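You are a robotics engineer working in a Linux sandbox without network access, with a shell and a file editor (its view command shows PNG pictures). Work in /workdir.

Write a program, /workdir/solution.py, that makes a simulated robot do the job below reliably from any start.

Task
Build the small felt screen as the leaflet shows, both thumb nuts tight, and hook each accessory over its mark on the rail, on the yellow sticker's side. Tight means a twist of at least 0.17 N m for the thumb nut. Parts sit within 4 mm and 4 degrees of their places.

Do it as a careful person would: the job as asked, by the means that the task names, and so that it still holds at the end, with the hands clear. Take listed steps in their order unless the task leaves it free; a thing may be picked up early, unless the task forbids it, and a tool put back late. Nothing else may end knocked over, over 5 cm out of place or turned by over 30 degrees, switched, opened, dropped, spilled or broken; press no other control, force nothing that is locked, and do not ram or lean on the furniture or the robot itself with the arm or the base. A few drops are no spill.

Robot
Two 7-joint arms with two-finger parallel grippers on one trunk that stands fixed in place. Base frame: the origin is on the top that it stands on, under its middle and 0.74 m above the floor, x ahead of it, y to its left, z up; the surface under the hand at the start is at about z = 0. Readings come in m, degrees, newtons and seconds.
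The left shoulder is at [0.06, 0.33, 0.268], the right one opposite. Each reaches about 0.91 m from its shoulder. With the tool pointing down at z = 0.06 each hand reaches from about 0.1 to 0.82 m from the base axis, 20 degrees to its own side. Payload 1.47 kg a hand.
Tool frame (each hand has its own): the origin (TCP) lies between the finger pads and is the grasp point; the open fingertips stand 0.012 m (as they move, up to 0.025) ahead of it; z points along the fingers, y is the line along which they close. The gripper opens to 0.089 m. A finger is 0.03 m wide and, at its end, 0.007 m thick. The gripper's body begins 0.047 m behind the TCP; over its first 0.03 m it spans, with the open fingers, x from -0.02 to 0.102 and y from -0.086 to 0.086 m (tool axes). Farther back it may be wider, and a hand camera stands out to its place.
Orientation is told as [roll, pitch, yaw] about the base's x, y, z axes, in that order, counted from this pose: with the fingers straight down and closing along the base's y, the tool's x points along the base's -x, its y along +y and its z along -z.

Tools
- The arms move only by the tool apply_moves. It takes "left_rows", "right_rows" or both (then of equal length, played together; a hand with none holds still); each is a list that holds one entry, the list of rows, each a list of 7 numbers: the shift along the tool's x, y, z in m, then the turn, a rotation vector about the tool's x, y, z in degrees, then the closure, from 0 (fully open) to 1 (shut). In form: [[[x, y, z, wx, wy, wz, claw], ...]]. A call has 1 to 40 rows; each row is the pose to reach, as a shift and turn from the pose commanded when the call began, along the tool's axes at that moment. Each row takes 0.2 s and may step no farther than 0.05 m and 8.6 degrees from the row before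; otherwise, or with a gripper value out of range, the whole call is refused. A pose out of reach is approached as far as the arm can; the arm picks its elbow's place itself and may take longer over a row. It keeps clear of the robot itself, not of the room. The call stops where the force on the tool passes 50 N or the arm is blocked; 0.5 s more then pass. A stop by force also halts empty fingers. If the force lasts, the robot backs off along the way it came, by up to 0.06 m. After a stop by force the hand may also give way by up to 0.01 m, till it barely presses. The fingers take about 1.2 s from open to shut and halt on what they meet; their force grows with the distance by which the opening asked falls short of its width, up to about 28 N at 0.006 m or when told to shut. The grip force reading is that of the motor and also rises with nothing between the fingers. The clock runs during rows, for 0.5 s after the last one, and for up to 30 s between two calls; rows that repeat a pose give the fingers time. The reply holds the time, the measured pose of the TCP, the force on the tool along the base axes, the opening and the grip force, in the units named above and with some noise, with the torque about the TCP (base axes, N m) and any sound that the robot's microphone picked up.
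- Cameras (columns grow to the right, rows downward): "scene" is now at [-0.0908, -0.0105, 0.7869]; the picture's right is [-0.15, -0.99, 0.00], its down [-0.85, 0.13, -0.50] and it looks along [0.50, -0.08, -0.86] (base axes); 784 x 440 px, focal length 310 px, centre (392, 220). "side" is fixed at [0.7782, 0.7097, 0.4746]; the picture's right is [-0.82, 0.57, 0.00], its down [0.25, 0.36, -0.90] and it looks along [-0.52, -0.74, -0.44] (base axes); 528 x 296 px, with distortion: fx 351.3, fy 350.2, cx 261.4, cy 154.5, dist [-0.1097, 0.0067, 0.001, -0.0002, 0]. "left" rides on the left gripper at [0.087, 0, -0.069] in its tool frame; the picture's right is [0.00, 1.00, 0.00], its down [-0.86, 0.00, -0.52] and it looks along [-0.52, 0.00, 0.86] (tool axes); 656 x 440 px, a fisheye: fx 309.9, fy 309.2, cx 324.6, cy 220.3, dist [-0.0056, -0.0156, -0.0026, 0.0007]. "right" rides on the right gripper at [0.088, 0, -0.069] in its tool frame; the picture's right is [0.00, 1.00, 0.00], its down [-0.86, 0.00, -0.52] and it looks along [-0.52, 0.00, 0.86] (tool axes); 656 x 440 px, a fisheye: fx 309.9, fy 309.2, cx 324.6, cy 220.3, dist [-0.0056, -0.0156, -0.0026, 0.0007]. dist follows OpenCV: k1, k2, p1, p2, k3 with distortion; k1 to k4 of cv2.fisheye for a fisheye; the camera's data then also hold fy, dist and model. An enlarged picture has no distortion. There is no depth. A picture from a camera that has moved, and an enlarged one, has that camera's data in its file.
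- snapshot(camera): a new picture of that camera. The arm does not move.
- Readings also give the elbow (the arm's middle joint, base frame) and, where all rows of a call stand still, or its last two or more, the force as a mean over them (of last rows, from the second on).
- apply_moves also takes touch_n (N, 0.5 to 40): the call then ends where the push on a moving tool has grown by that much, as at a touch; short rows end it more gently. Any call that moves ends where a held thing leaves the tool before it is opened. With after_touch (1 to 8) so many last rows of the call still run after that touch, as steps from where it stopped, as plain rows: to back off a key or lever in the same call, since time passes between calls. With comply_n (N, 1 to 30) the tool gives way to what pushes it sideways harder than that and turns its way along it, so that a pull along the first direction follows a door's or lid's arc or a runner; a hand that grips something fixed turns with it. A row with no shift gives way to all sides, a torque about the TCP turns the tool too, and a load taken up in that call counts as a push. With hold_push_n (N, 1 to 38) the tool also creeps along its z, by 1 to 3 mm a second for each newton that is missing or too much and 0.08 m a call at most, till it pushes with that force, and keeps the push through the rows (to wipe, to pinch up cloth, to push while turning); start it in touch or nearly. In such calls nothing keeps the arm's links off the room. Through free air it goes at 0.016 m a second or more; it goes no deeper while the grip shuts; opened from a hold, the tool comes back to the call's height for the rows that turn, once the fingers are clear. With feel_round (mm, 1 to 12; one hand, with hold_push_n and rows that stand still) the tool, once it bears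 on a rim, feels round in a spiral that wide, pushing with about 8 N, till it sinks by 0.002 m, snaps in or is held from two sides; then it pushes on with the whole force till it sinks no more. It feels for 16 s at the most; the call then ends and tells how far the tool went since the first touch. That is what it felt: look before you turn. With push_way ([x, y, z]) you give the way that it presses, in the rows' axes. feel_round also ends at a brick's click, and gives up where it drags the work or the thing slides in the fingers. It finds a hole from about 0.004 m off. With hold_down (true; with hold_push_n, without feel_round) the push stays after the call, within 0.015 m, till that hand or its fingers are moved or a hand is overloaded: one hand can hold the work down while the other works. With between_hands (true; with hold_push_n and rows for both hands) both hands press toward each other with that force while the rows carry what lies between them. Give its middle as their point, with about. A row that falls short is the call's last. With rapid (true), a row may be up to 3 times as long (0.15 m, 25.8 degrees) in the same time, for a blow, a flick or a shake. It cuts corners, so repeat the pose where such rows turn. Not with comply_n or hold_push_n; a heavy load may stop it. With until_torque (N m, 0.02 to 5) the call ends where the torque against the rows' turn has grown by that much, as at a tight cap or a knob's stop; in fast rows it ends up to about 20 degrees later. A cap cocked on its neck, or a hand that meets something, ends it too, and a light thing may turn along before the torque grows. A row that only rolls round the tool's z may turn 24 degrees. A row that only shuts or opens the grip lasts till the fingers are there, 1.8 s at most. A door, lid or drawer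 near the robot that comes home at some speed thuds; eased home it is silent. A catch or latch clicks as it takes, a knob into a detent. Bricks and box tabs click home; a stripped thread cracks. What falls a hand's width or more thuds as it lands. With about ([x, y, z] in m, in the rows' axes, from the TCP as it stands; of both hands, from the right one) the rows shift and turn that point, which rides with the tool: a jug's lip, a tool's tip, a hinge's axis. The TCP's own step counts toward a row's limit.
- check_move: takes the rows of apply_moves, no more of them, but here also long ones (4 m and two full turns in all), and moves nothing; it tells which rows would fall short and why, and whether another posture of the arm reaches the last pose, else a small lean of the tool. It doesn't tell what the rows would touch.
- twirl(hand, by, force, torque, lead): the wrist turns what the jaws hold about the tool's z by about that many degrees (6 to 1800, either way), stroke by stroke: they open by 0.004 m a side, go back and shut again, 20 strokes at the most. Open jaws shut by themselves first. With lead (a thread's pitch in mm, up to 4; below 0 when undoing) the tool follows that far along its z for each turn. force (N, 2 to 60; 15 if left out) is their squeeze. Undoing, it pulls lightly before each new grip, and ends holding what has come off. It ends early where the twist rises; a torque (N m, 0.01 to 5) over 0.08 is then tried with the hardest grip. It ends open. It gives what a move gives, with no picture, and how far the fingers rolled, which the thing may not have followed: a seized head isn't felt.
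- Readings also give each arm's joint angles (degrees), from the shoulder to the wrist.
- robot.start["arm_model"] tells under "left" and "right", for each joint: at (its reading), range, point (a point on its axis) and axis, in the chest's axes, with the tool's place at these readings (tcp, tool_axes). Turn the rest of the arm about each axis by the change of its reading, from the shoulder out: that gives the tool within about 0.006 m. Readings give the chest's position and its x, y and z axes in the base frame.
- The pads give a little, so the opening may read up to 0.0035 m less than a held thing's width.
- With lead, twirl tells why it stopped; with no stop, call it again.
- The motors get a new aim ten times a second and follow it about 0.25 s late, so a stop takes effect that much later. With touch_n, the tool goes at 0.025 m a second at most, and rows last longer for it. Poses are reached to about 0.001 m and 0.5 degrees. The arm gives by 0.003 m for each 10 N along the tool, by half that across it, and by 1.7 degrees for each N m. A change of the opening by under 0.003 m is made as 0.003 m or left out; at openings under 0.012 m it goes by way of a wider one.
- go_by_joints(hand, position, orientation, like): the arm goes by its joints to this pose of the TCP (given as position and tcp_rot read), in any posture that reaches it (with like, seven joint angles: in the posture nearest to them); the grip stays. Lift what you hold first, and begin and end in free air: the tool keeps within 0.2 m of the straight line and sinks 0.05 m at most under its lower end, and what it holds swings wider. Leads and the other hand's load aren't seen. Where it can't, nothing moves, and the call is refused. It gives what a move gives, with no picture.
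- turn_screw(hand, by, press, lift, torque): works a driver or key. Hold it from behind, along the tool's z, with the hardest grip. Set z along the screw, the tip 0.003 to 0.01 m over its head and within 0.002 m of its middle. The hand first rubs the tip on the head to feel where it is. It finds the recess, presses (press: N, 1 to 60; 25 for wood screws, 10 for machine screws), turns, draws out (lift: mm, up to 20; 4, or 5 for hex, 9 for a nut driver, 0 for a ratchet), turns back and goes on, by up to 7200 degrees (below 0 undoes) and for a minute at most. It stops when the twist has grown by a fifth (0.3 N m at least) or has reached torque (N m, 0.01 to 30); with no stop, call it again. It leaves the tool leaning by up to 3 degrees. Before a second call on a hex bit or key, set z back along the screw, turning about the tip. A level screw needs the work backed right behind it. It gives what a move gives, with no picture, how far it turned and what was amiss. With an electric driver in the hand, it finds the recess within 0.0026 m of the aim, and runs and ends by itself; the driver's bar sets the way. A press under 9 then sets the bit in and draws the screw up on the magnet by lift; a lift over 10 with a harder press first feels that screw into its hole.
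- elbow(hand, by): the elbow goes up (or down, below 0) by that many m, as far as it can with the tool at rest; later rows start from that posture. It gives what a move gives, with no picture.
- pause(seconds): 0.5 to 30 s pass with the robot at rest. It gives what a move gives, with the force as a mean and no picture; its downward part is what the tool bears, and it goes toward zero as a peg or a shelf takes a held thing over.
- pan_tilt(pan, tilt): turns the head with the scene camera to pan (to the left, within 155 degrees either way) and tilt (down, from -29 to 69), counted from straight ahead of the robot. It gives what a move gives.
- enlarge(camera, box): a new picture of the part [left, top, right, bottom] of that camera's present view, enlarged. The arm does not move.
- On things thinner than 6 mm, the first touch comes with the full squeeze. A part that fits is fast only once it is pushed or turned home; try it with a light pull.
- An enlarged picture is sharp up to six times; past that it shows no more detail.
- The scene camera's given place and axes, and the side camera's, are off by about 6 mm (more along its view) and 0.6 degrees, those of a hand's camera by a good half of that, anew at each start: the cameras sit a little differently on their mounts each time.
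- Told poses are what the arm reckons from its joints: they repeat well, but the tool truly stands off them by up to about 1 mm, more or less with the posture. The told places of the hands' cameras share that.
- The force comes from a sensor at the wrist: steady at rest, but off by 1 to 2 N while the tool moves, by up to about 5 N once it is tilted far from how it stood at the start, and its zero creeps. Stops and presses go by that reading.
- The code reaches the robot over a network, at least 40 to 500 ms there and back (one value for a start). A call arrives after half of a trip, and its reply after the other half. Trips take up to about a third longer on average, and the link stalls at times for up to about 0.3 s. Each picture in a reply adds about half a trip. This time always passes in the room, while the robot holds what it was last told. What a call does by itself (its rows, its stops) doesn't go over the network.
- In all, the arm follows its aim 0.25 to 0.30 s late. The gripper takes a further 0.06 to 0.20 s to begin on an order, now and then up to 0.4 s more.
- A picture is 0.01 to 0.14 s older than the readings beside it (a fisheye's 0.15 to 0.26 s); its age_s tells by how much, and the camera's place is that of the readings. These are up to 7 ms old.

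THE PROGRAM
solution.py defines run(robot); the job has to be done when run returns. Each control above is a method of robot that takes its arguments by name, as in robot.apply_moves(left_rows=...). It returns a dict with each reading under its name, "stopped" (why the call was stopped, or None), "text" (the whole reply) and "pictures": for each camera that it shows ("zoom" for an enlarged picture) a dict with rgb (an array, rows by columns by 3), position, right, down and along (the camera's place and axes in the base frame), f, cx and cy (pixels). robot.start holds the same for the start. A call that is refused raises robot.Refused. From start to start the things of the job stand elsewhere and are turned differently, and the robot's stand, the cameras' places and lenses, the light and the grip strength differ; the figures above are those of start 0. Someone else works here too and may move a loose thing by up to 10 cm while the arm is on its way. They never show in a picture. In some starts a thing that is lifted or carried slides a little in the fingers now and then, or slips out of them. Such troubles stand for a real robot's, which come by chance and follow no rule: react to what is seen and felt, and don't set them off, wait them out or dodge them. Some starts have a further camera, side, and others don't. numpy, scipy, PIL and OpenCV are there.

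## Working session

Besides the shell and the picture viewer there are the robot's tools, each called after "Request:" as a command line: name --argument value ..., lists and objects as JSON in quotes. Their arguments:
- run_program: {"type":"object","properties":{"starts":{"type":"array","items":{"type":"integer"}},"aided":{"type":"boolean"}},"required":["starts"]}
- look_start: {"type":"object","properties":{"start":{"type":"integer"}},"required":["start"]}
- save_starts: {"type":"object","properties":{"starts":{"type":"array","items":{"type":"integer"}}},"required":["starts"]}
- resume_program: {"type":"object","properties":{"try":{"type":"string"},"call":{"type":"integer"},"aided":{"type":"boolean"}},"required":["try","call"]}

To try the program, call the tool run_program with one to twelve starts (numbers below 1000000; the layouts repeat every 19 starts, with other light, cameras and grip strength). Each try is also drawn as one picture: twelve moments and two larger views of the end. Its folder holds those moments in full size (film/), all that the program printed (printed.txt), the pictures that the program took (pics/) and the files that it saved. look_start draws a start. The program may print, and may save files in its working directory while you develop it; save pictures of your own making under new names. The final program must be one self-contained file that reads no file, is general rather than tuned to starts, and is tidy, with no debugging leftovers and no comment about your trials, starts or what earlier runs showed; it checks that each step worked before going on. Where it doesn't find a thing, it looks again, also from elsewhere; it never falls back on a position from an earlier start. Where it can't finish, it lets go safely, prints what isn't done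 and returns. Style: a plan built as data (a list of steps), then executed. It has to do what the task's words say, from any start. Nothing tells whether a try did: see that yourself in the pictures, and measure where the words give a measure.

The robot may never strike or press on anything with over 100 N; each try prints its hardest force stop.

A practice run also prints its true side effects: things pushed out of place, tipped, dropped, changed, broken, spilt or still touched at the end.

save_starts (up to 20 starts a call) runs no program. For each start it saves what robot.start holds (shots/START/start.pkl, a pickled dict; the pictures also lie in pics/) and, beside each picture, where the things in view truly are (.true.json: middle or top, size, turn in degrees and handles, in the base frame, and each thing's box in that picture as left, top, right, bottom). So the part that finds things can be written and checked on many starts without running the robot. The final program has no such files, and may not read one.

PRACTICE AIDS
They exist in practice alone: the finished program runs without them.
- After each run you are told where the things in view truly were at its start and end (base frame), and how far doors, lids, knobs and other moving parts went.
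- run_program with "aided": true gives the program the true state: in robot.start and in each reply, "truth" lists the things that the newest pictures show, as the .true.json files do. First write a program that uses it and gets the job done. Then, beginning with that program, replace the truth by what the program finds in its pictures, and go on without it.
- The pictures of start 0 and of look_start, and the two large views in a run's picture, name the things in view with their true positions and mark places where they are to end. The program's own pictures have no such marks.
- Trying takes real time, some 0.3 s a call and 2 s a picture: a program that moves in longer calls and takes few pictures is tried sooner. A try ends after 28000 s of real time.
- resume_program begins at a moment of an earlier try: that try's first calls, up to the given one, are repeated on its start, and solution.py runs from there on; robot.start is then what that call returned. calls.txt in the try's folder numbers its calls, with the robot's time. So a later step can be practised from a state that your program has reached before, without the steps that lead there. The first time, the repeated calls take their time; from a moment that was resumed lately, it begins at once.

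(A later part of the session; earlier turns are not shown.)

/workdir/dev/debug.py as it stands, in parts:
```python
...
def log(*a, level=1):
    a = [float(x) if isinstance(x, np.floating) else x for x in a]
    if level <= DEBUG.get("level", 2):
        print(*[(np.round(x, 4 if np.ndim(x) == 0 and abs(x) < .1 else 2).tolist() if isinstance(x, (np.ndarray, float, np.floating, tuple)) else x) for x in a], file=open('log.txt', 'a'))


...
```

```bash
cd /workdir && cat dev/src/30_vision.py
```

```text
# ---------------------------------------------------------------- pictures and model matching

HUES = {"red": (0, 16), "wood": (32, 14), "yellow": (47, 16), "green": (140, 30),
        "blue": (212, 18), "purple": (266, 22)}


def ramp(values, low, high):
    return np.clip((values - low) / (high - low), 0, 1)


class View:
    """A camera at a pose; covers() lists the (shape, pose) of all that may stand in its way."""

    def __init__(self, data, eye, covers=list):
        self.size = np.array(np.shape(data["rgb"])[1::-1])
        self.eye = eye
        self.covers = covers
        self.focal = np.array([data["f"], data.get("fy", data["f"])], float)
        self.centre = np.array([data["cx"], data["cy"]], float) - 0.5
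        self.fisheye = np.array(data["dist"]) if data.get("model") == "fisheye" else None

    def project(self, points):
        local = (points - self.eye[:3, 3]) @ self.eye[:3, :3]
        if self.fisheye is None:
            return local[..., :2] / np.maximum(local[..., 2:], 1e-3) * self.focal + self.centre
        radius = lengths(local[..., :2]) + 1e-12
        angle = np.arctan2(radius, local[..., 2])
        bent = angle * np.polyval([*self.fisheye[::-1], 1], angle ** 2)
        return local[..., :2] * (bent / radius)[..., None] * self.focal + self.centre

    def inside(self, pixels, margin=0.0):
        return ((pixels > margin) & (pixels < self.size - 1 - margin)).all(-1)

    def shows(self, points, own, margin=2.0):
        """Which points lie in the picture with nothing in front of them but their own shape."""
        shown = self.inside(self.project(points), margin)
        for shape, pose in self.covers():
            if shape not in own.members and shown.any():
                back = inverse(pose)
                shown[shown] = ~shape.hides(carry(back, points[shown]), carry(back, self.eye[:3, 3]), 0.8 * MM)
        return shown

    def pixel_size(self, place):
        return np.linalg.norm(place - self.eye[:3, 3]) / self.focal[0]


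class Picture(View):
    def __init__(self, data, eye, covers=list):
        super().__init__(data, eye, covers)
        self.rgb = np.asarray(data["rgb"], np.float32)
        self.white = self.table_colour()
        self.tones = cv2.GaussianBlur(100 * np.sqrt(self.rgb / self.white + 0.02), (0, 0), 0.9)
        self.tints = {}

    def table_colour(self):
        pixels = self.rgb[::4, ::4].reshape(-1, 3) + 1
        level = pixels.mean(1)
        light = pixels[level >= 0.72 * np.percentile(level, 90)]
        return np.median(light, axis=0)

    @staticmethod
    def sample(image, pixels):
        pixels = np.clip(pixels, -9, 9999).astype(np.float32)
        return cv2.remap(image, pixels[..., 0], pixels[..., 1], cv2.INTER_LINEAR)

    def tint(self, colour):
        """How well each pixel goes with the colour, from 0 to 1."""
        if colour == "edged" and colour not in self.tints:
            plain = self.edge_layers(1).max(0) < 0.4
            table = self.eye[2, 3] / max(-self.eye[2, 2], 0.5) / self.focal[0]
            self.tints[colour] = ramp(cv2.distanceTransform(np.uint8(plain), cv2.DIST_L2, 3) * table, 20 * MM, 12 * MM)
        if colour not in self.tints:
            balanced = cv2.GaussianBlur((self.rgb / self.white).astype(np.float32), (0, 0), 1.0)
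            hue, strength, level = cv2.split(cv2.cvtColor(balanced, cv2.COLOR_RGB2HSV))
            plain = ramp(strength * np.minimum(level / 0.3, 1), 0.4, 0.25)
            if colour in HUES:
                middle, width = HUES[colour]
                least = {"yellow": 0.45, "wood": 0.2}.get(colour, 0.22)
                match = ramp(np.abs(wrap(hue - middle)), 1.5 * width, 0.8 * width)
                match *= ramp(strength, least, least + 0.12) * ramp(level, 0.08, 0.16)
            else:
                match = plain * {"dark": ramp(level, 0.68, 0.52), "light": ramp(level, 0.45, 0.7),
                                 "grey": ramp(level, 0.9, 0.72) * ramp(level, 0.1, 0.2),
                                 "plain": ramp(level, 0.2, 0.35)}[colour]
            self.tints[colour] = match.astype(np.float32)
        return self.tints[colour]

    def look_up(self, image, pixels, *layer):
        """The image's values at the pixels, and a half for those outside."""
        cells = np.clip(np.rint(pixels), 0, self.size - 1).astype(int)
        return np.where(self.inside(pixels), image[(*layer, cells[..., 1], cells[..., 0])], 0.5)

    def colour_at(self, colour, points):
        return self.look_up(self.tint(colour), self.project(points))

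    def edge_layers(self, slack):
        """For eight directions, how clearly an edge runs that way within slack pixels."""
        across, down = (cv2.Sobel(self.tones, cv2.CV_32F, *way) / 8 for way in ((1, 0), (0, 1)))
        noise = max(np.percentile(lengths(across), 40), 0.25)
        disc = cv2.getStructuringElement(cv2.MORPH_ELLIPSE, (2 * int(slack) + 1,) * 2)
        layers = []
        for angle in np.arange(8) * np.pi / 8:
            change = lengths(down * np.cos(angle) - across * np.sin(angle))
            change -= 1.2 * lengths(across * np.cos(angle) + down * np.sin(angle))
            layer = cv2.dilate(np.sqrt(ramp(change, 1.5 * noise, 5 * noise + 4)), disc)
            layers.append(cv2.GaussianBlur(layer, (0, 0), 0.4 * slack + 0.3))
        return np.array(layers)

    def match_edges(self, shape, pose, reach):
        """Looks for the shape's edges within reach of where the pose puts them.

        Gives for each edge point in view its place, how far the picture's edge lies off (m),
        how that distance changes as the point moves, how distinct the edge is (0 for none), and
        how many points share its edge.
        """
        points, tangents, labels = shape.edges_from(carry(inverse(pose), self.eye[:3, 3]))
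        points, tangents = carry(pose, points), tangents @ pose[:3, :3].T
        shown = self.shows(points, shape, 5)
        points, tangents, labels = points[shown], tangents[shown], labels[shown]
        if not len(points):
            return points, np.zeros(0), points, np.zeros(0), labels
        pixels = self.project(points)
        slopes = np.stack([self.project(points + step) - pixels for step in np.eye(3) * 1e-5], -1) / 1e-5
        along = np.einsum("nij,nj->ni", slopes, tangents)
        along /= lengths(along)[:, None] + 1e-9
        normal = along[:, ::-1] * (1, -1)
        levers = np.einsum("ni,nij->nj", normal, slopes)
        scale = lengths(levers)
        width = max(reach * np.median(scale), 1.5)
        steps = np.arange(-np.ceil(width) - 2, np.ceil(width) + 2.1, 0.5)
        line = pixels[:, None] + steps[:, None] * normal[:, None]
        profile = np.mean([self.sample(self.tones, line + k * along[:, None]) for k in (-3, -1.5, 0, 1.5, 3)], 0)
        change, steps = lengths(profile[:, 2:] - profile[:, :-2]), steps[1:-1]
        before, here, after = change[:, :-2], change[:, 1:-1], change[:, 2:]
        steps = steps[1:-1]
        peaks = (here >= before) & (here > after) & (np.abs(steps) <= width) & self.inside(line[:, 2:-2], 2)
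        rating = peaks * np.sqrt(here) * np.exp(-0.7 * (steps / width) ** 2)
        best = np.arange(len(points)), rating.argmax(1)
        bend = np.minimum(before[best] - 2 * here[best] + after[best], -1e-6)
        offset = steps[best[1]] + 0.25 * np.clip((before[best] - after[best]) / bend, -2, 2)
        noise = max(np.percentile(change, 30), 0.25)
        distinct = ramp(here[best], 2 * noise, 6 * noise + 1.5) * peaks[best]
        return points, offset / scale, levers / scale[:, None], distinct, np.bincount(labels)[labels]

    def spill(self, shape, pose):
        """How much of the shape's own colour there is just outside its outline."""
        if not shape.colour:
            return 0.0
        mask = np.zeros(self.size[::-1], np.uint8)
        for pixels in self.project(carry(pose, shape.corners())).reshape(-1, 8, 2):
            cv2.fillConvexPoly(mask, cv2.convexHull(np.clip(pixels, -9999, 9999).astype(np.int32)), 1)
        away = cv2.distanceTransform(1 - mask, cv2.DIST_L2, 3) * self.pixel_size(pose[:3, 3])
        ring = self.tint(shape.colour)[(away > 2.5 * MM) & (away < 8 * MM)]
        return ring.mean() if len(ring) else 0.0

    def edge_agreement(self, shape, pose):
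        """How well the picture's edges confirm the shape at this pose, from 0 to 1, and the share
        of the shape's edges that is in view."""
        slack = max(0.5 * MM, 0.8 * self.pixel_size(pose[:3, 3]))
        points, offset, _, distinct, _ = self.match_edges(shape, pose, 2.5 * slack)
        if len(points) < 8:
            return 0.0, 0.0
        return (np.mean(ramp(distinct, 0, 0.5) * (np.abs(offset) < slack)),
                len(points) / len(shape.edges_from(carry(inverse(pose), self.eye[:3, 3]))[0]))

    def colour_agreement(self, shape, pose):
        colours, spots = zip(*shape.spots_at(pose))
        spots = carry(pose, spots)
        return np.mean([self.colour_at(colours[index], spots[index])
                        for index in np.flatnonzero(self.shows(spots, shape))] or [1.0])


def rate(pictures, shape, pose):
    """The pictures' agreement with the shape's edges, weighted by how much each shows of them."""
    ratings, shares = np.transpose([picture.edge_agreement(shape, pose) for picture in pictures])
    return float(ratings @ shares / max(shares.sum(), 1e-3))


def likeness(pictures, shape, pose):
    """How much the pictures look like the shape at the pose by edges and colours, from 0 to 1.
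    Each may put it a little elsewhere, as the arm's readings are not exact."""
    ratings, shares = np.transpose([
        picture.edge_agreement(shape, fit([picture], shape, pose, (0.4, 0.4, 0.4, 0.1, 0.1, 0.2), 1 * MM))
        for picture in pictures])
    colours = [0.5 + 0.5 * picture.colour_agreement(shape, pose) for picture in pictures]
    return float(ratings * colours @ shares / max(shares.sum(), 0.15))


def search(picture, shape, guess, distance, angle):
    """The poses that look most like the shape, the best first, among those that lie as the guess
    does but are shifted over the table by up to distance and turned by up to angle."""
    (colour, spot), *spots = shape.spots_at(guess)
    anchor = carry(guess, spot)
    step = np.clip(distance / 12, 1 * MM, 3.5 * MM)
    ticks = np.arange(-distance, distance + step / 2, step)
    places = anchor + np.stack(np.meshgrid(ticks, ticks, [0.0]), -1).reshape(-1, 3)
    places = places[picture.colour_at(colour, places) > 0.3]
    if distance > 0.05:
        places = places[picture.shows(places, shape) & (places[:, 0] > 0.03)]
    radius = lengths((carry(guess, shape.points) - anchor)[:, :2]).max()
    turns = np.linspace(-angle, angle, 2 * int(np.radians(angle) * radius / step / 1.3) + 1)
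    turned = np.array([frame(yaw=turn) @ shifted(guess, -anchor) for turn in turns])

    def sift(batch):
        """The places and turns at which the spots have about the right colours, and how much they miss."""
        place, turn = np.repeat(batch, len(turns)), np.tile(np.arange(len(turns)), len(batch))
        misses = np.zeros(len(place))
        for index, (colour, spot) in enumerate(spots):
            misses += 1 - picture.colour_at(colour, places[place] + carry_all(turned, spot[None])[turn, 0])
            keep = misses < 1.2 + 0.3 * index
            place, turn, misses = place[keep], turn[keep], misses[keep]
        return place, turn, misses

    batches = np.array_split(np.arange(len(places)), len(places) * len(turns) // 50000 + 1)
    place, turn, misses = map(np.concatenate, zip(*map(sift, batches)))
    if not len(place):
        return
    keep = np.argsort(misses)[:200000]
    poses, misses = turned[turn[keep]], 0.5 * misses[keep] / len(spots)
    poses[:, :3, 3] += places[place[keep]]
    layers = picture.edge_layers(max(0.7 * step / picture.pixel_size(places.mean(0)), 1))
    for count in (16, 90):
        ratings = rate_edges(picture, layers, shape, poses, count) - misses
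        keep = np.argsort(-ratings)[:6000]
        poses, misses, ratings = poses[keep], misses[keep], ratings[keep]
    yield from best_first(shape, poses, ratings, 3.5 * step)


def search_leaning(pictures, shape, near, distance):
    """As search, but in all the pictures at once, and among poses in any attitude on or just over
    the table. Random ones are sifted by colour, and the best are varied more and more finely."""
    chance, corners, centre = np.random.default_rng(0), shape.corners() - shape.middle, frame(*shape.middle)

    def sift(count):
        poses = nudge(np.c_[near + chance.uniform(-distance, distance, (count, 3)),
                            Rotation.random(count, chance).as_rotvec()])
        poses[:, 2, 3] = chance.uniform(-0.015, 0.03, count).clip(0) - (poses[:, 2, :3] @ corners.T).min(1)
        poses, misses = poses @ inverse(centre), np.zeros(count)
        for index, ((colour, spot), picture) in enumerate(itertools.product(shape.spots, pictures)):
            misses += 1 - picture.colour_at(colour, carry_all(poses, spot[None])[:, 0])
            keep = misses < 0.8 + 0.2 * index
            poses, misses = poses[keep], misses[keep]
        return poses

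    poses = np.vstack([sift(50000) for _ in range(30)])[:200000]
    levers = np.r_[1, 1, 1, lengths(corners[:, [(1, 2), (0, 2), (0, 1)]]).max(0)]
    for slack, count, kept in ((5, 16, 3000), (4, 30, 1500), (3, 40, 700), (2, 90, 300), (1.5, 90, 100)):
        layers = [picture.edge_layers(max(slack * MM / picture.pixel_size(near), 1)) for picture in pictures]
        for variants in (1, 8, 8):
            steps = chance.normal(0, 0.6 * slack * MM, (len(poses), variants, 6)) / levers
            steps[:, 0] = 0
            tries = np.repeat(poses @ centre, variants, 0) @ nudge(steps.reshape(-1, 6)) @ inverse(centre)
            ratings = sum(rate_edges(*seen, shape, tries, count) for seen in zip(pictures, layers))
            best = ratings.reshape(-1, variants).argmax(1) + np.arange(0, len(tries), variants)
            best = best[np.argsort(-ratings[best])[:kept]]
            poses, ratings = tries[best], ratings[best]
    yield from best_first(shape, poses, ratings, 10 * MM)


def best_first(shape, poses, ratings, apart):
    """The poses by their ratings, without those that are close to a better one."""
    corners = carry_all(poses, shape.corners()[[0, -1]])
    while ratings.max(initial=0) > 0:
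        yield poses[ratings.argmax()]
        ratings[lengths(corners - corners[ratings.argmax()]).max(1) < apart] = 0


def rate_edges(picture, layers, shape, poses, count):
    """How well the picture's edges go with the shape at each of many poses, judged by some points."""
    eyes = np.einsum("nji,nj->ni", poses[:, :3, :3], picture.eye[:3, 3] - poses[:, :3, 3])
    sides, ratings = np.rint(4 * eyes / lengths(eyes)[:, None]) @ (1, 10, 100), np.zeros(len(poses))
    for side in np.unique(sides):
        members = np.flatnonzero(sides == side)
        points, tangents, _ = shape.edges_from(eyes[members].mean(0))
        some = slice(None, None, len(points) // count + 1)
        pixels = picture.project(carry_all(poses[members], points[some]))
        way = picture.project(carry_all(poses[members], points[some] + 1e-4 * tangents[some])) - pixels
        direction = np.rint(np.arctan2(way[..., 1], way[..., 0]) * 8 / np.pi).astype(int) % 8
        ratings[members] = picture.look_up(layers, pixels, direction).mean(1)
    return ratings


def edge_equations(picture, shape, pose, reach):
    """Edge points with weighted offsets and levers; points far off or faint count for little."""
    points, offset, levers, distinct, company = picture.match_edges(shape, pose, reach)
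    spread = max(0.3 * reach, 0.15 * MM, 0.3 * picture.pixel_size(pose[:3, 3]))
    weight = np.sqrt(distinct / (1 + (offset / spread) ** 2) * 2 / np.maximum(company, 3)) / spread
    return points, offset * weight, levers * weight[:, None]


def moment_rows(points, levers, pose):
    """How the offsets change with a small shift and turn of a body, in the axes of its pose."""
    return np.c_[levers @ pose[:3, :3], np.cross(points - pose[:3, 3], levers) @ pose[:3, :3]]


def narrowing(reach):
    """Search widths from reach down to half a millimetre, each used twice."""
    count = max(2, int(np.log(reach / (0.5 * MM)) / np.log(1.6)) + 1)
    return np.repeat(np.geomspace(reach, 0.5 * MM, count), 2)


def fit(pictures, shape, guess, doubt, reach, pivot=None):
    """The pose near the guess at which the shape's edges lie on those of the pictures.

    doubt tells how far the guess may be off, in mm along and degrees about the axes of the pivot,
    which are the base's axes at the shape's origin unless given.
    """
    pivot = frame(*guess[:3, 3]) if pivot is None else pivot
    inner = inverse(pivot) @ guess
    stiffness = np.diag(1 / np.r_[np.array(doubt[:3]) * MM, np.radians(doubt[3:])])
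    moved = pivot
    for width in narrowing(reach):
        rows, wanted = [stiffness], [-stiffness @ as_vector(inverse(pivot) @ moved)]
        for picture in pictures:
            points, offset, levers = edge_equations(picture, shape, moved @ inner, width)
            rows.append(moment_rows(points, levers, moved))
            wanted.append(offset)
        moved = moved @ nudge(np.linalg.lstsq(np.vstack(rows), np.concatenate(wanted), rcond=None)[0])
    return moved @ inner


def best_fit(pictures, shape, guesses, doubt, reach, pivot):
    """The best of the fits from several guesses, favouring the first; the pivot is in the shape's axes."""
    poses = [fit(pictures, shape, guess, doubt, reach, guess @ pivot) for guess in guesses]
    log("  fits", *["%.2f:%.1f,%.1f" % (rate(pictures, shape, p), *(inverse(guesses[0] @ pivot) @ p @ pivot)[:2, 3] * 1e3) for p in poses])  #D
    return max(poses, key=lambda pose: rate(pictures, shape, pose) - 20 * lengths(carry(pose - guesses[0], pivot[:3, 3])))


def fit_mount(pictures, shape, poses):
    """Finds how a hand's camera sits off its told place, from views of one thing on the table
    and the pose that each of them gives for it.

    Each view may also be shifted a little by itself, as the arm's readings are not exact.
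    Gives the camera's correction and the thing's pose.
    """
    doubt = np.r_[[4 * MM] * 3, [0.006] * 3, 0.02, 0.02, 1e-5, 1e-5, 1e-5, 0.1, [0.35 * MM] * 3 * len(poses)]
    state = np.r_[np.zeros(12), np.ravel([(poses[0] - pose)[:3, 3] for pose in poses])]
    told, upright = [picture.eye for picture in pictures], frame(*poses[0][:2, 3])
    state[14::3] -= poses[0][2, 3]
    for width in narrowing(2.5 * MM):
        place = upright @ nudge(state[6:12])
        placed = place @ frame(yaw=heading(poses[0]))
        rows, wanted = [np.diag(1 / doubt)], [-state / doubt]
        for index, picture in enumerate(pictures):
            own = slice(12 + 3 * index, 15 + 3 * index)
            picture.eye = shifted(told[index] @ nudge(state[:6]), state[own])
            points, offset, levers = edge_equations(picture, shape, placed, width)
            block = np.zeros((len(points), len(doubt)))
            block[:, :6] = -moment_rows(points, levers, picture.eye)
            block[:, 6:12] = moment_rows(points, levers, place)
            block[:, own] = -levers
            rows.append(block)
            wanted.append(offset)
        state += np.linalg.lstsq(np.vstack(rows) * doubt, np.concatenate(wanted), rcond=None)[0] * doubt
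    log("mount", show(nudge(state[:6])), "own", state[12:] * 1e3)  #D
    return nudge(state[:6]), placed
```

```bash
cd /workdir && cat dev/src/45_things.py; cat dev/k6.py dev/h3.py dev/k8.py | head -120
```

```text
# ---------------------------------------------------------------- the things of the job

@dataclass(eq=False)
class Grip:
    """One way to hold a thing: the tool's pose in the thing's axes."""
    pose: np.ndarray
    width: float
    cost: float
    for_fitting: bool
    play: float = 13 * MM

    @property
    def opening(self):
        return round(min(self.width + self.play, FULL_OPENING), 3)

    def eased(self):
        """The grip itself and then, unless it is for fitting, with less and less of the pads on the thing."""
        easings = [(0, 0)] if self.for_fitting else itertools.product((0, 3, 6, 9), (0, -4, 4, -9, 9))
        for back, aside in sorted(easings, key=lambda easing: np.abs(easing).sum()):
            yield replace(self, pose=self.pose @ frame(aside * MM, 0, -back * MM), cost=self.cost + (back + abs(aside)) / 7)


def fitting_grips(floor, width, yaws, leans):
    """Grips from above with the fingertips down to a height (mm), leaning about the closing line."""
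    for yaw, lean in itertools.product(yaws, {*leans, *np.negative(leans)}):
        share = np.sin(np.radians(lean)) * MM
        tips = frame(yaw=yaw) @ frame(-14 * share, 0, floor * MM + 16 * abs(share), pitch=lean)
        yield Grip(tips @ FINGERS_DOWN @ frame(z=-fingertip_reach(width * MM)), width * MM, 0.0, True)


def grips_all_round(point, width, yaws=(0, 180), roll=0, depth=11):
    """Grips on a point from all round the closing line, which is the thing's y turned by yaw and
    roll, with the fingertips past the point by depth; all in mm."""
    for yaw, lean in itertools.product(yaws, range(0, 360, 15)):
        pinch = frame(*np.array(point) * MM, roll=roll) @ frame(yaw=yaw, pitch=lean) @ FINGERS_DOWN
        yield Grip(pinch @ frame(z=depth * MM - fingertip_reach(width * MM)), width * MM, 2 - depth / 7, False)


class Thing:
    """turns are the yaws at which it looks the same, sights the points (mm) that fix its pose, and
    tumbles the pitches and rolls at which it can lie on the table other than upright.

    pose is where it is or, while it is lost, where it most likely is.
    """

    def __init__(self, shape, turns=(0,), sights=(), tumbles=(), grips=()):
        self.shape, self.turns = shape, turns
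        self.sights = np.array(sights) * MM
        rests = sorted([frame(), *(frame(pitch=pitch, roll=roll) for pitch, roll in tumbles)], key=tilt)
        self.rests = [raised(rest, -carry(rest, shape.corners())[:, 2].min()) for rest in rests[1:]]
        self.rests.insert(0, frame())
        self.grips = list(itertools.chain(*grips))
        self.name, self.pose, self.lost = None, None, False

    def offset(self, pose, other, points=None):
        """How far the points, or else the corners, at one pose lie from those at the other."""
        points = self.shape.corners() if points is None else points
        return min(lengths(carry(pose @ frame(yaw=turn), points) - carry(other, points)).max() for turn in self.turns)

    def shows_yaw(self, pose):
        return len(self.turns) < 3 or abs(pose[2, 2]) < 0.9

    def usable_grips(self, poses, fitting=False):
        """The grips to which a hand can come down at all these poses, each with its cost; the cheapest first.
        At the first pose the closing line may slant, and the fingers then have to open wider."""
        own, usable = Obstacles().add_thing(self.shape, frame()), []

        def is_free(grip):
            shut, opened = (carry(grip.pose, gripper_shape(width).skin) for width in (grip.width, grip.opening))
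            return all(carry(pose, shut)[:, 2].min() > 1.2 * MM for pose in poses) and all(
                own.distance(opened + pose[2, :3] * height) > 1 * MM for pose in poses for height in (0, 0.01, 0.02, 0.04))

        for grip in self.grips:
            hands = np.array(poses) @ grip.pose
            leans, slants = [180 - tilt(hand) for hand in hands], np.abs(hands[:, 2, 1])
            if grip.for_fitting >= fitting and max(leans) < 62 and slants[0] < 0.72 and all(slants[1:] < 0.35):
                grip = replace(grip, play=grip.play + 50 * MM * slants[0], cost=grip.cost + 4 * slants[0])
                usable += [(eased.cost + np.mean(leans) / 14, eased)
                           for eased in itertools.islice(filter(is_free, grip.eased()), 1)]
        return sorted(usable, key=lambda entry: entry[0])


def accessory(colour, width, height, depth, rim):
    shape = accessory_shape(colour, width, height, depth, rim)
    profile = ConvexHull(shape.corners()[:, 1:])
    rolls = [np.degrees(np.arctan2(-y, -z)) for (y, z, _), ends in zip(profile.equations, profile.simplices)
             if z > -0.99 and lengths(np.subtract(*profile.points[ends])) > 18 * MM]
    body, thickness = -12 - depth / 2, rim or 5.5
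    grips = [fitting_grips(max(height - 24, rim + 2.5), 27, (0, 180), (0, 14, 28)),
             grips_all_round((0, 0, height - 8), 27),
             grips_all_round((0, -12, height - 12), width - 2, (90, 270)),
             grips_all_round((0, body, thickness / 2), width - 1, (90, 270)),
             grips_all_round((0, body, max(rim / 2, 10)), depth + 3.4),
             grips_all_round((0, body - 2, thickness / 2), thickness, roll=90)]
    return Thing(shape, sights=[(0, -10, height - 10)], grips=grips,
                 tumbles=[(90, 0), (-90, 0), *((0, roll) for roll in rolls)])


def long_part(shape, sight, rolls, floor):
    """A part that lies along x. Two hands can hold it at once, a little to either side of its middle."""
    _, width, height = np.ptp(shape.corners(), axis=0) / MM
    grips = [fitting_grips(floor, width, (0, 180), (0, 14))]
    for x in (-40, 40):
        grips += [grips_all_round((x, 0, min(floor + 11, height - 5)), width), grips_all_round((x, 0, height / 2), height, roll=90)]
    return Thing(shape, (0, 180), [(-135, 0, sight), (135, 0, sight)], [(0, roll) for roll in rolls], grips)


def post():
    grips = []
    for width, yaws in ((20, (0, 180)), (26, (90, 270))):
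        grips.append(fitting_grips(124, width, yaws, (0, 14, 28)))
        grips += [grips_all_round((0, 0, height), width, yaws) for height in (138, 85, 30)]
    return Thing(post_shape(), (0, 180), [(0, 0, 150)], [(0, 90), (90, 0)], grips)


def nut():
    turns = range(0, 360, 30)
    return Thing(nut_shape(), turns, [(0, 0, 15)], [(0, 68), (0, 90), (0, 180)],
                 [fitting_grips(6, 25, turns, (0,)), *(grips_all_round((0, 0, 16), 25, turns, 0, d) for d in (11, 3))])


def make_things():
    things = {
        "leaflet": Thing(leaflet_shape()),
        "foot": Thing(foot_shape(), sights=[(-150, 12.5, 25), (150, 12.5, 25)]),
        "post holder": Thing(post_holder_shape(), (0, 180)),
        "panel holder": Thing(panel_holder_shape(), (0, 180)),
        "first post": post(),
        "second post": post(),
        "grey panel": long_part(panel_shape("grey"), 55, [90], 38),
        "blue panel": long_part(panel_shape("blue"), 55, [90], 38),
        "rail": long_part(rail_shape(), 14, [90, 180], 2),
        "first nut": nut(),
        "second nut": nut(),
        "pen cup": accessory("red", 46, 93, 41, 75),
        "card pocket": accessory("yellow", 50, 68, 31, 40),
        "clip dish": accessory("green", 48, 53, 47, 20),
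        "headset hook": accessory("purple", 26, 73, 48, 0),
    }
    for name, thing in things.items():
        thing.name = name
    return things


# What is looked for as one group at the start, with each member's place in it.
GROUPS = [
    {"leaflet": frame()},
    {"foot": frame()},
    {"blue panel": frame(0, 0.024, 0.012), "grey panel": frame(0, -0.024, 0.012), "panel holder": frame()},
    {"post holder": frame(), "first post": frame(0, -0.035, 0.012), "second post": frame(0, 0.035, 0.012)},
    *({name: frame()} for name in ("rail", "pen cup", "card pocket", "clip dish", "headset hook",
                                   "first nut", "second nut")),
]


def leader(group):
    return next(iter(group))


from h3 import *
import time,warnings; warnings.simplefilter('ignore')
from multiprocessing import Pool
def raw(f):
    out=[]
    with open(f,'rb') as h:
        while True:
            try: out.append(pickle.load(h))
            except EOFError: return out
T=make_things()
def near(x):
    th=T[x['tag']]; word=th.name.split()[0 if 'panel' in th.name else -1]; m=carry(x['pose'],th.shape.middle)
    c=[t for t in x['truth'] or [] if word in t['name'] and 'holder' not in t['name']]
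    return min(c,key=lambda t:lengths(t['centre']-m),default=None),m
def job(c):
    f,i,a,b,c_=c; th=T[a['tag']]
    bb=Builder.__new__(Builder); bb.things=make_things(); bb.arms=[]
    ck=pickle.load(open(f.replace('stash','ck_survey'),'rb')) if os.path.exists(f.replace('stash','ck_survey')) else {'things':{}}
    for k in('foot','post holder','panel holder'): bb.things[k].pose=ck['things'].get(k)
    pics=[]
    for x in (b,c_):
        hand=[(gripper_shape(round(x.get('width',.0888),3),camera=False),x['hand'])]; pics.append(Picture(x['data'],x['eye'],lambda hand=hand:hand+bb.covers()))
    L=[]; lib.dump=lambda *a:None; lib.log=lambda *a,**k:(L.extend(a[2:]) if a[0]=='recognise' else None)
    t0=time.time(); r,pose=bb.recognise(pics,{th.name:frame()},a['pose'],th.rests,.015)
    tr,m=near(c_); m2=carry(pose,th.shape.middle)
    bad=lengths(tr['centre']-m2)>.0045 or abs(tilt(pose)-tr['tilt'])>4 or r<.55
    return '%s %s %d %-12s %2.0fs true t%d | old d%.0f t%.0f | new %.2f d%.0f t%.0f %s'%('BAD' if bad else '   ',f[14:27],i,th.name,time.time()-t0,tr['tilt'],lengths(tr['centre']-m)*1e3,tilt(c_['pose']),r,lengths(tr['centre']-m2)*1e3,tilt(pose),' '.join(L) if bad else '')
import os
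if __name__=='__main__':
    cases=[]; seen=set()
    for f in sorted(glob.glob('/workdir/runs/*/stash.pkl')):
        st=raw(f); i=0
        while i+2<len(st):
            a,b,c=st[i:i+3]
            if a['tag']==b['tag']==c['tag'] and 'pose' in c and np.array_equal(b['pose'],c['pose']) and not np.array_equal(a['pose'],b['pose']):
                if a['tag'] in T and T[a['tag']].grips:
                    tr,m=near(c)
                    if tr and lengths(tr['centre']-m)<.04 and tr['tilt']>2 and (f,tuple(tr['centre'])) not in seen:
                        seen.add((f,tuple(tr['centre']))); cases.append((f,i,a,b,c))
                i+=3
            else: i+=1
    print(len(cases),flush=True)
    for o in Pool(2).imap(job,cases): print(o,flush=True)
import sys,pickle,glob; sys.path.insert(0,'/workdir/dev')
import lib
from lib import *
lib.log=lambda *a,**k:None
def unstash(f):
    out=[]
    with open(f,'rb') as h:
        while True:
            try: d=pickle.load(h)
            except EOFError: return out
            hand=[(gripper_shape(round(d.get('width',.0888),3),camera=False),d['hand'])]
            d['pic']=Picture(d['data'],d['eye'],lambda hand=hand:hand); out.append(d)
def sheet(ims,cols,size,name='/workdir/dev/t.png'):
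    ims=[cv2.resize(i,(size,int(size*i.shape[0]/i.shape[1])),interpolation=cv2.INTER_AREA) for i in ims]
    h=max(i.shape[0] for i in ims); ims=[np.pad(i,((0,h-i.shape[0]),(0,0),(0,0))) for i in ims]
    while len(ims)%cols: ims.append(ims[0]*0)
    cv2.imwrite(name,np.vstack([np.hstack(ims[i:i+cols]) for i in range(0,len(ims),cols)]))
import json
def saved(run,name,ck,width=.03,extra=lambda hand:[]):
    """a picture that a run saved, with the calibrated mount of a checkpoint of the same start"""
    side=0 if len(name.split('_'))<3 and not name.endswith('left') else 1
    data=json.load(open('/workdir/runs/%s/pics/%s.json'%(run,name))); data['rgb']=cv2.imread('/workdir/runs/%s/pics/%s.png'%(run,name))[:,:,::-1]
    s=('right','left')[side]; told=inverse(read_pose(ck['start'],s))@camera_pose(ck['start']['pictures'][s])
    hand=camera_pose(data)@inverse(told)
    p=Picture(data,hand@ck['arms'][side]['mount'],lambda:[(gripper_shape(width,camera=False),hand)]+extra(hand)); p.hand=hand
    return p
from k7 import *
ck,pose=o[74]
r=Fake(ck['start']); b=r.b=Dry(r)
for k,p in ck['things'].items(): b.things[k].pose=p
b.groups=ck['groups']; b.built=b.group_of(b.things['foot'])
for a in b.arms: a.rise(SAFE_HEIGHT-a.pose[2,3],20*MM)
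th=b.things['first post']; b.regroup(th,{},frame()); th.pose=pose
print(lib.show(pose),pose[2,:3],carry(pose,(0,0,.155)))
ob=b.obstacles([th])
for rest in th.rests:
  print('rest',lib.show(rest))
  for c,g in th.usable_grips([pose,rest])[:14]:
    h=pose@g.pose
    print('  %.1f'%c,lib.show(g.pose),g.opening,'lean %.0f'%(180-tilt(h)),[round(b.effort(a,h,g.opening,ob,b.hover_height(th,pose,g)),1) for a in b.arms],'%.1f'%(1e3*ob.distance(carry(h,gripper_shape(g.opening).skin))),[len(a.chain.postures(h)) for a in b.arms])
print('-----')
step=PLAN[1]
d=b.choose(th,th.pose,b.goals(step,th),True); print('direct',d.cost)
for rest in th.rests:
    onward=[grip for better in th.rests if tilt(better)<tilt(rest)-30 for _,grip in th.usable_grips([rest,better])[:4]]
    fs=b.free_spots(th,rest,(th.pose+b.foot@step.place)[:3,3]/2,b.finished_screen())
    spots=list(itertools.islice((s for s in fs[:180:3] if b.is_handy(step,th,s,onward)),12))
    print(len(onward),len(fs),len(spots),b.choose(th,th.pose,spots,False).cost)
print(b.detour(step,th).cost)
```

```bash
cd /workdir && cat dev/x4.py dev/xdrop.py dev/xcfg.py; ls runs/045_start114; grep -h "INSPECT2" runs/045_start*/printed.txt | awk '{print}' | cut -c1-170 | grep -v "first post.*holder" | sort -k4 | awk 'NR%1==0' | python3 -c "
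import sys,re
rows=[l.rstrip() for l in sys.stdin]
print(len(rows)); print('\n'.join(rows[:3]))
"
```

```text
def run(robot):
    b, resumed = begin(Builder, robot)
    watch(robot.start, 0)
    try:
        if not resumed:
            b.survey(); checkpoint(b, "survey")
        for k, step in enumerate(PLAN):
            if k < len(b.built) - 1: continue
            if not b.perform(step): break
            checkpoint(b, "step%d" % k)
        else:
            for arm in b.arms: b.park(arm)
    except Setback as e:
        log("SETBACK final", str(e))
    evaluate(b)
def inject(b, names, seed, tilts=(0, 0, 20, 40)):
    """dev: lets each named part fall once, some calls after it was gripped"""
    rng = np.random.default_rng(seed)
    plan = {n: int(rng.integers(*CALLS)) for n in names}
    plain, busy = Arm.call, []
    def call(arm, control, **k):
        stopped = plain(arm, control, **k)
        name = arm.load and next((n for n in plan if arm.load.name.endswith(n)), None)
        if name and not busy and control != "twirl":
            plan[name] -= 1
            if plan[name] <= 0:
                del plan[name]; busy.append(1)
                try:
                    thing, arm.load = arm.load, None
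                    lean = rng.choice(tilts) * (carry(arm.pose @ arm.hold, thing.shape.corners())[:, 2].min() > 0.06)
                    if lean:
                        axis = [1, 0] if "panel" not in name and name != "rail" and rng.uniform() < .5 else [0, 1] if "panel" not in name and name != "rail" else [1, 0]
                        arm.move(arm.aim @ nudge(np.r_[0, 0, 0, np.radians(lean) * rng.choice([-1, 1]) * np.array(axis), 0]))
                    log("NOTE DROP", thing.name, "lean", lean, show(arm.pose @ arm.hold))
                    arm.open_to(arm.width + 14 * MM); arm.closure = 1.0
                    arm.load = thing
                    arm.play(np.zeros((3, 6)))
                finally:
                    busy.clear()
        return stopped
    Arm.call = call


def run(robot):
    b, resumed = begin(Builder, robot)
    watch(robot.start, 0)
    seed = int(DEBUG["start"]["pictures"]["right"]["rgb"].astype(int).sum() % 100000 + SEED)
    inject(b, list(np.random.default_rng(seed).choice(KINDS, COUNT, replace=False)), seed, (0,))
    try:
        if not resumed:
            b.survey(); checkpoint(b, "survey")
        for k, step in enumerate(PLAN[:UNTIL]):
            if k < len(b.built) - 1: continue
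            if not b.perform(step): break
            checkpoint(b, "step%d" % k)
        b.finish()
    except Setback as e:
        log("SETBACK final", str(e))
    evaluate(b)
SEED, UNTIL, CALLS, COUNT = 1, 2, (1, 5), 2
KINDS = ["first post", "second post"]
calls.txt
ck_step0.pkl
ck_survey.pkl
dbg_001_match.jpg
dbg_002_match.jpg
dbg_003_match.jpg
dbg_004_match.jpg
dbg_005_match.jpg
dbg_006_match.jpg
dbg_007_match.jpg
dbg_008_match.jpg
dbg_009_match.jpg
dbg_010_match.jpg
dbg_011_match.jpg
dbg_012_inspect.jpg
dbg_013_match.jpg
dbg_014_match.jpg
dbg_015_inspect.jpg
dbg_016_inspect.jpg
dbg_017_match.jpg
dbg_018_inspect.jpg
dbg_019_match.jpg
dbg_020_match.jpg
dbg_021_inspect.jpg
dbg_022_inspect.jpg
dbg_023_match.jpg
dbg_024_inspect.jpg
dbg_025_match.jpg
dbg_026_match.jpg
dbg_027_inspect.jpg
dbg_028_inspect.jpg
dbg_029_match.jpg
dbg_030_inspect.jpg
dbg_031_match.jpg
dbg_032_match.jpg
dbg_033_inspect.jpg
dbg_034_inspect.jpg
dbg_035_match.jpg
dbg_036_inspect.jpg
dbg_037_match.jpg
dbg_038_match.jpg
dbg_039_inspect.jpg
dbg_040_inspect.jpg
dbg_041_match.jpg
dbg_042_inspect.jpg
dbg_043_match.jpg
dbg_044_match.jpg
dbg_045_inspect.jpg
dbg_046_inspect.jpg
dbg_047_match.jpg
dbg_048_inspect.jpg
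dbg_049_match.jpg
dbg_050_match.jpg
dbg_051_inspect.jpg
dbg_052_inspect.jpg
dbg_053_match.jpg
dbg_054_inspect.jpg
dbg_055_match.jpg
dbg_056_match.jpg
dbg_057_inspect.jpg
dbg_058_inspect.jpg
dbg_059_match.jpg
dbg_060_inspect.jpg
dbg_061_match.jpg
dbg_062_match.jpg
dbg_063_inspect.jpg
dbg_064_inspect.jpg
dbg_065_match.jpg
dbg_066_last_look.jpg
dbg_067_match.jpg
dbg_068_match.jpg
dbg_069_match.jpg
dbg_070_match.jpg
dbg_071_match.jpg
dbg_072_match.jpg
dbg_073_match.jpg
dbg_074_match.jpg
dbg_075_match.jpg
dbg_076_match.jpg
dbg_077_match.jpg
dbg_078_match.jpg
dbg_079_inspect.jpg
dbg_080_inspect.jpg
dbg_081_inspect.jpg
dbg_082_match.jpg
dbg_083_match.jpg
dbg_084_match.jpg
dbg_085_match.jpg
dbg_086_match.jpg
dbg_087_match.jpg
dbg_088_match.jpg
dbg_089_match.jpg
dbg_090_inspect.jpg
dbg_091_inspect.jpg
dbg_092_match.jpg
dbg_093_last_look.jpg
dbg_094_match.jpg
dbg_095_match.jpg
dbg_096_match.jpg
dbg_097_match.jpg
dbg_098_match.jpg
dbg_099_match.jpg
dbg_100_match.jpg
dbg_101_match.jpg
dbg_102_match.jpg
dbg_103_inspect.jpg
dbg_104_inspect.jpg
dbg_105_inspect.jpg
dbg_106_match.jpg
dbg_107_match.jpg
dbg_108_match.jpg
dbg_109_match.jpg
dbg_110_match.jpg
dbg_111_match.jpg
dbg_112_match.jpg
dbg_113_match.jpg
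dbg_114_inspect.jpg
dbg_115_inspect.jpg
dbg_116_match.jpg
dbg_117_last_look.jpg
dbg_118_hold.jpg
dbg_119_hold.jpg
dbg_120_screen.jpg
dbg_121_hold.jpg
dbg_122_hold.jpg
dbg_123_screen.jpg
dbg_124_screen.jpg
dbg_125_confirm.jpg
film
film.png
log.txt
pics
printed.txt
solution.py
stash.pkl
0
```

```bash
cd /workdir && cat dev/debug.py | head -90; cat dev/sum.py
```

```text
DEBUG = {"n": 0, "robot": None, "pics": True}
def overlay(picture, items, gamma=0.7):
    im = (255 * np.clip(picture.rgb / picture.white.mean() * 0.7, 0, 1) ** gamma).astype(np.uint8)[:, :, ::-1].copy()
    for k, (shape, pose) in enumerate(items):
        pts, off, lev, dis, _ = picture.match_edges(shape, pose, 1.2 * MM)
        slack = max(0.5 * MM, 0.8 * picture.pixel_size(pose[:3, 3]))
        for u, o, d in zip(picture.project(pts), off, dis):
            cv2.circle(im, (int(u[0] * 16), int(u[1] * 16)), 14, (0, 200, 0) if abs(o) < slack and d > .25 else (0, 0, 255), -1, cv2.LINE_AA, 4)
    return im
def dump(tag, picture, *items):
    DEBUG["n"] += 1
    if DEBUG["pics"]:
        cv2.imwrite("dbg_%03d_%s.jpg" % (DEBUG["n"], tag.replace(" ", "_")), overlay(picture, items), [1, 88])
def show(pose):
    e = Rotation.from_matrix(pose[:3, :3]).as_euler("xyz", degrees=True)
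    return "(%.1f %.1f %.1f | %.2f %.2f %.2f)" % (*(pose[:3, 3] * 1e3), *e)
def log(*a, level=1):
    a = [float(x) if isinstance(x, np.floating) else x for x in a]
    if level <= DEBUG.get("level", 2):
        print(*[(np.round(x, 4 if np.ndim(x) == 0 and abs(x) < .1 else 2).tolist() if isinstance(x, (np.ndarray, float, np.floating, tuple)) else x) for x in a], file=open('log.txt', 'a'))


class Counting:
    """dev: counts calls so that a checkpoint knows its call number"""
    def __init__(self, robot, n=0):
        self._r, self.n = robot, n
        self.start, self.Refused = robot.start, robot.Refused
    def __getattr__(self, name):
        f = getattr(self._r, name)
        def call(**k):
            self.n += 1
            r = f(**k)
            watch(r, self.n)
            return r
        return call
def checkpoint(b, tag):
    import pickle
    state = dict(n=b.robot.n, things={k: t.pose for k, t in b.things.items()},
                 arms=[dict(mount=a.mount, aim=a.aim, closure=a.closure, hold=a.hold, load=a.load and a.load.name, reply={k: v for k, v in a.reply.items() if k not in ("pictures",)}) for a in b.arms],
                 start=DEBUG["start"], groups=b.groups, lost={k: t.lost for k, t in b.things.items()})
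    pickle.dump(state, open("ck_%s.pkl" % tag.replace(" ", "_"), "wb")); log("CHECKPOINT", tag, "call", b.robot.n)
def begin(cls, robot):
    """dev: a fresh worker, or one restored from /workdir/dev/resume.txt"""
    import pickle, os
    path = open("/workdir/dev/resume.txt").read().strip() if os.path.exists("/workdir/dev/resume.txt") else ""
    r = Counting(robot)
    if not path:
        DEBUG["start"] = robot.start
        return cls(r), False
    st = pickle.load(open("/workdir/" + path, "rb"))
    r.start = DEBUG["start"] = st["start"]; r.n = st["n"]
    b = cls(r)
    for k, p in st["things"].items(): b.things[k].pose = p
    for a, d in zip(b.arms, st["arms"]):
        a.read(d["reply"]); a.mount, a.aim, a.closure, a.hold = d["mount"], d["aim"], d["closure"], d["hold"]
        a.load = d["load"] and b.things[d["load"]]
    b.groups = st["groups"]; b.built = b.group_of(b.things["foot"])
    for k, v in st["lost"].items(): b.things[k].lost = v
    return b, True


def watch(r, n):
    """dev: logs every change of a true pose that comes with a picture"""
    if not r.get("pictures"): return
    seen = DEBUG.setdefault("seen", {})
    DEBUG["last"] = r.get("truth") or []
    for t in r.get("truth") or []:
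        if t["name"] == "leaflet" and DEBUG["n"]: continue
        old = seen.setdefault(t["name"], [])
        now = np.r_[np.array(t["centre"]) * 1e3, t["yaw"], t["tilt"]]
        if not any(np.abs(now - o)[:3].max() < 1.5 and abs(wrap(now[3] - o[3])) < 1.5 + 999 * ("nut" in t["name"]) and abs(now[4] - o[4]) < 1.5 for o in old):
            log("  TRUE" if len(old) < 1 + ("post" in t["name"][-4:] or "nut" in t["name"]) else " TRUE", t["name"], now.astype(int), "call", n)
            old.append(now)


def evaluate(b):
    r = b.robot
    if not DEBUG["start"].get("truth"): return
    found = []
    for camera in ("scene", "left", "right"):
        if camera == "scene": r.pan_tilt(pan=0, tilt=58)
        for t in r.snapshot(camera=camera).get("truth") or []:
            if not any(t["name"] == o["name"] and t["centre"] == o["centre"] for o in found): found.append(t)
    foot = next(t for t in found if t["name"] == "screen foot")
    base = frame(*foot["centre"][:2], 0, foot["yaw"])
    if b.foot is not None and abs(wrap(heading(b.foot) - foot["yaw"])) < 1: base = frame(*foot["centre"][:2], 0, heading(b.foot))
    want = {"grooved post": (150, 12.5, 99), "grey felt panel": (0, 12.5, 65), "blue felt panel": (0, 12.5, 131), "top rail": (0, 12.5, 172), "thumb nut": (150, 12.5, 190),
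            "pen cup": (-96, -8, 135.5), "card pocket": (-32, -3, 148), "clip dish": (32, -11, 155.5), "headset hook": (96, -11.5, 145.5)}
    out, count = [], 0
    for t in found:
import sys,glob,re
for d in sorted(glob.glob('/workdir/runs/%s_*'%sys.argv[1]),key=lambda d:int(d.split('start')[-1])):
    L=open(d+'/log.txt').read().splitlines()
    print('==',d.split('/')[-1], [l for l in L if l.startswith('CHECKPOINT')][-1:] )
    takes=[l.split() for l in L if l.startswith('TAKE')]
    print('  takes',' '.join('%s%s:%s'%(t[2][:2],t[3][0],t[4][:3]) if t[1]!='rail' else 'ra%s:%s'%(t[2][0],t[3][:3]) for t in takes))
    c=[re.match(r'CONFIRM (.*?) ([0-9.]+) ([0-9.]+)',l).groups() for l in L if l.startswith('CONFIRM')]
    if c: print('  confirm',' '.join('%.2f/%.1f'%(float(x[1]),float(x[2])) for x in c))
    n=0
    for l in L:
        if (re.match('SETBACK|SLIPPED|felt|NOTE',l) or ('OFF true' in l and 'INSPECT1' not in l)) and n<8: print('  ',re.sub(r' at \S+ mm along the foot',':',l)[:150]); n+=1
        if l.startswith('EVAL'): print('  ',l if len(sys.argv)>2 else l[:11]+(' '.join(x for x in l[11:].split(';') if 'BAD' in x) if int(l[5:].split('/')[0])>6 else ''))
```

```bash
cd /workdir && python3 - <<'E'
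import glob,re
for f in sorted(glob.glob('runs/045_*/log.txt')):
    out=[]
    for l in open(f):
        m=re.match(r'INSPECT2 (.*?) ([0-9.]+) \((.*?)\|(.*?)\)(.*)',l)
        if m:
            e=[float(x) for x in m[4].split()]; t=max(abs(e[0]),abs(e[1]))
            r=float(m[2])
            if t>3 or r<.8: out.append('%s%.2f%s%s'%(m[1][:1],r,'t%d'%t if t>3 else '','!' if 'OFF' in m[5] else ''))
    print(f[9:17],' '.join(out))
E
sed -n 90,140p dev/debug.py
```

```text
start104 p0.74 r0.72 f0.87t4 s0.92t159 s0.70t88
start107 s0.68t90 s0.64t90 s0.60t90
start112 p0.78 f1.11t9
start113 
start114 p0.58 f1.09t8 s0.71t89!
start115 p0.70 c0.71 f0.60t90
start116 s0.44t88! s1.03t12
start117 p0.72 r0.75 p0.72 s0.48t89! s0.64t90
start118 f0.74t94! f0.74t90
start120 p0.76 r0.68 s0.64t90 f0.56t88! s0.50t83! s0.56t96!
start59/ f0.44! f0.33t89! f0.36t87! f0.32! f0.57t115! f0.54t157! f0.61t111! f0.52t88!
start74/ p0.71 c0.78 f0.97t89 s1.09t9 s0.54t126! s0.52t90! c0.76 c0.66
    for t in found:
        if t["name"] in want:
            c = carry(inverse(base), t["centre"]) * 1e3
            w = np.array(want[t["name"]], float)
            if w[0] == 150: w[0] *= np.sign(c[0])
            yaw = wrap(t["yaw"] - foot["yaw"])
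            yaw = 0 if "nut" in t["name"] else yaw if w[1] < 0 else wrap(2 * yaw) / 2
            d = c - w
            good = np.linalg.norm(d) < 4 and abs(yaw) < 4 and t["tilt"] <= 4
            count += good
            out.append("%s%s %.0f,%.0f,%.0f y%.0f t%.0f" % ("" if good else "BAD ", t["name"].split()[-1 if "panel" not in t["name"] else 0], *d, yaw, t["tilt"]))
    log("EVAL", "%d/11" % count, "; ".join(out))


def off_truth(thing, pose):
    """dev: truth minus estimate of the thing's middle, in its own axes"""
    corners = thing.shape.corners()
    middle = carry(pose, (corners.min(0) + corners.max(0)) / 2)
    word = thing.name.split()[0 if "panel" in thing.name else -1]
    near = sorted((t for t in DEBUG.get("last", []) if word in t["name"] and "holder" not in t["name"]), key=lambda t: lengths(t["centre"] - middle))
    if not near: return ""
    d = (near[0]["centre"] - middle) @ pose[:3, :3] * 1e3
    return "%strue-est %.1f %.1f %.1f tilt %d/%.1f" % ("OFF " * int(np.abs(d).max() > 2.5), *d, near[0]["tilt"], np.degrees(np.arccos(min(1, pose[2, 2]))))


def stash(tag, picture, **more):
    """dev: keeps a picture with its calibrated camera for offline work"""
    import pickle
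    data = dict(rgb=picture.rgb.astype(np.uint8), f=picture.focal[0], fy=picture.focal[1], cx=picture.centre[0] + .5, cy=picture.centre[1] + .5)
    if picture.fisheye is not None: data.update(model="fisheye", dist=picture.fisheye)
    hand = picture.covers()[0]
    pickle.dump(dict(tag=tag, data=data, eye=picture.eye, hand=hand[1], truth=DEBUG.get("last"), **more), open("stash.pkl", "ab"))
```

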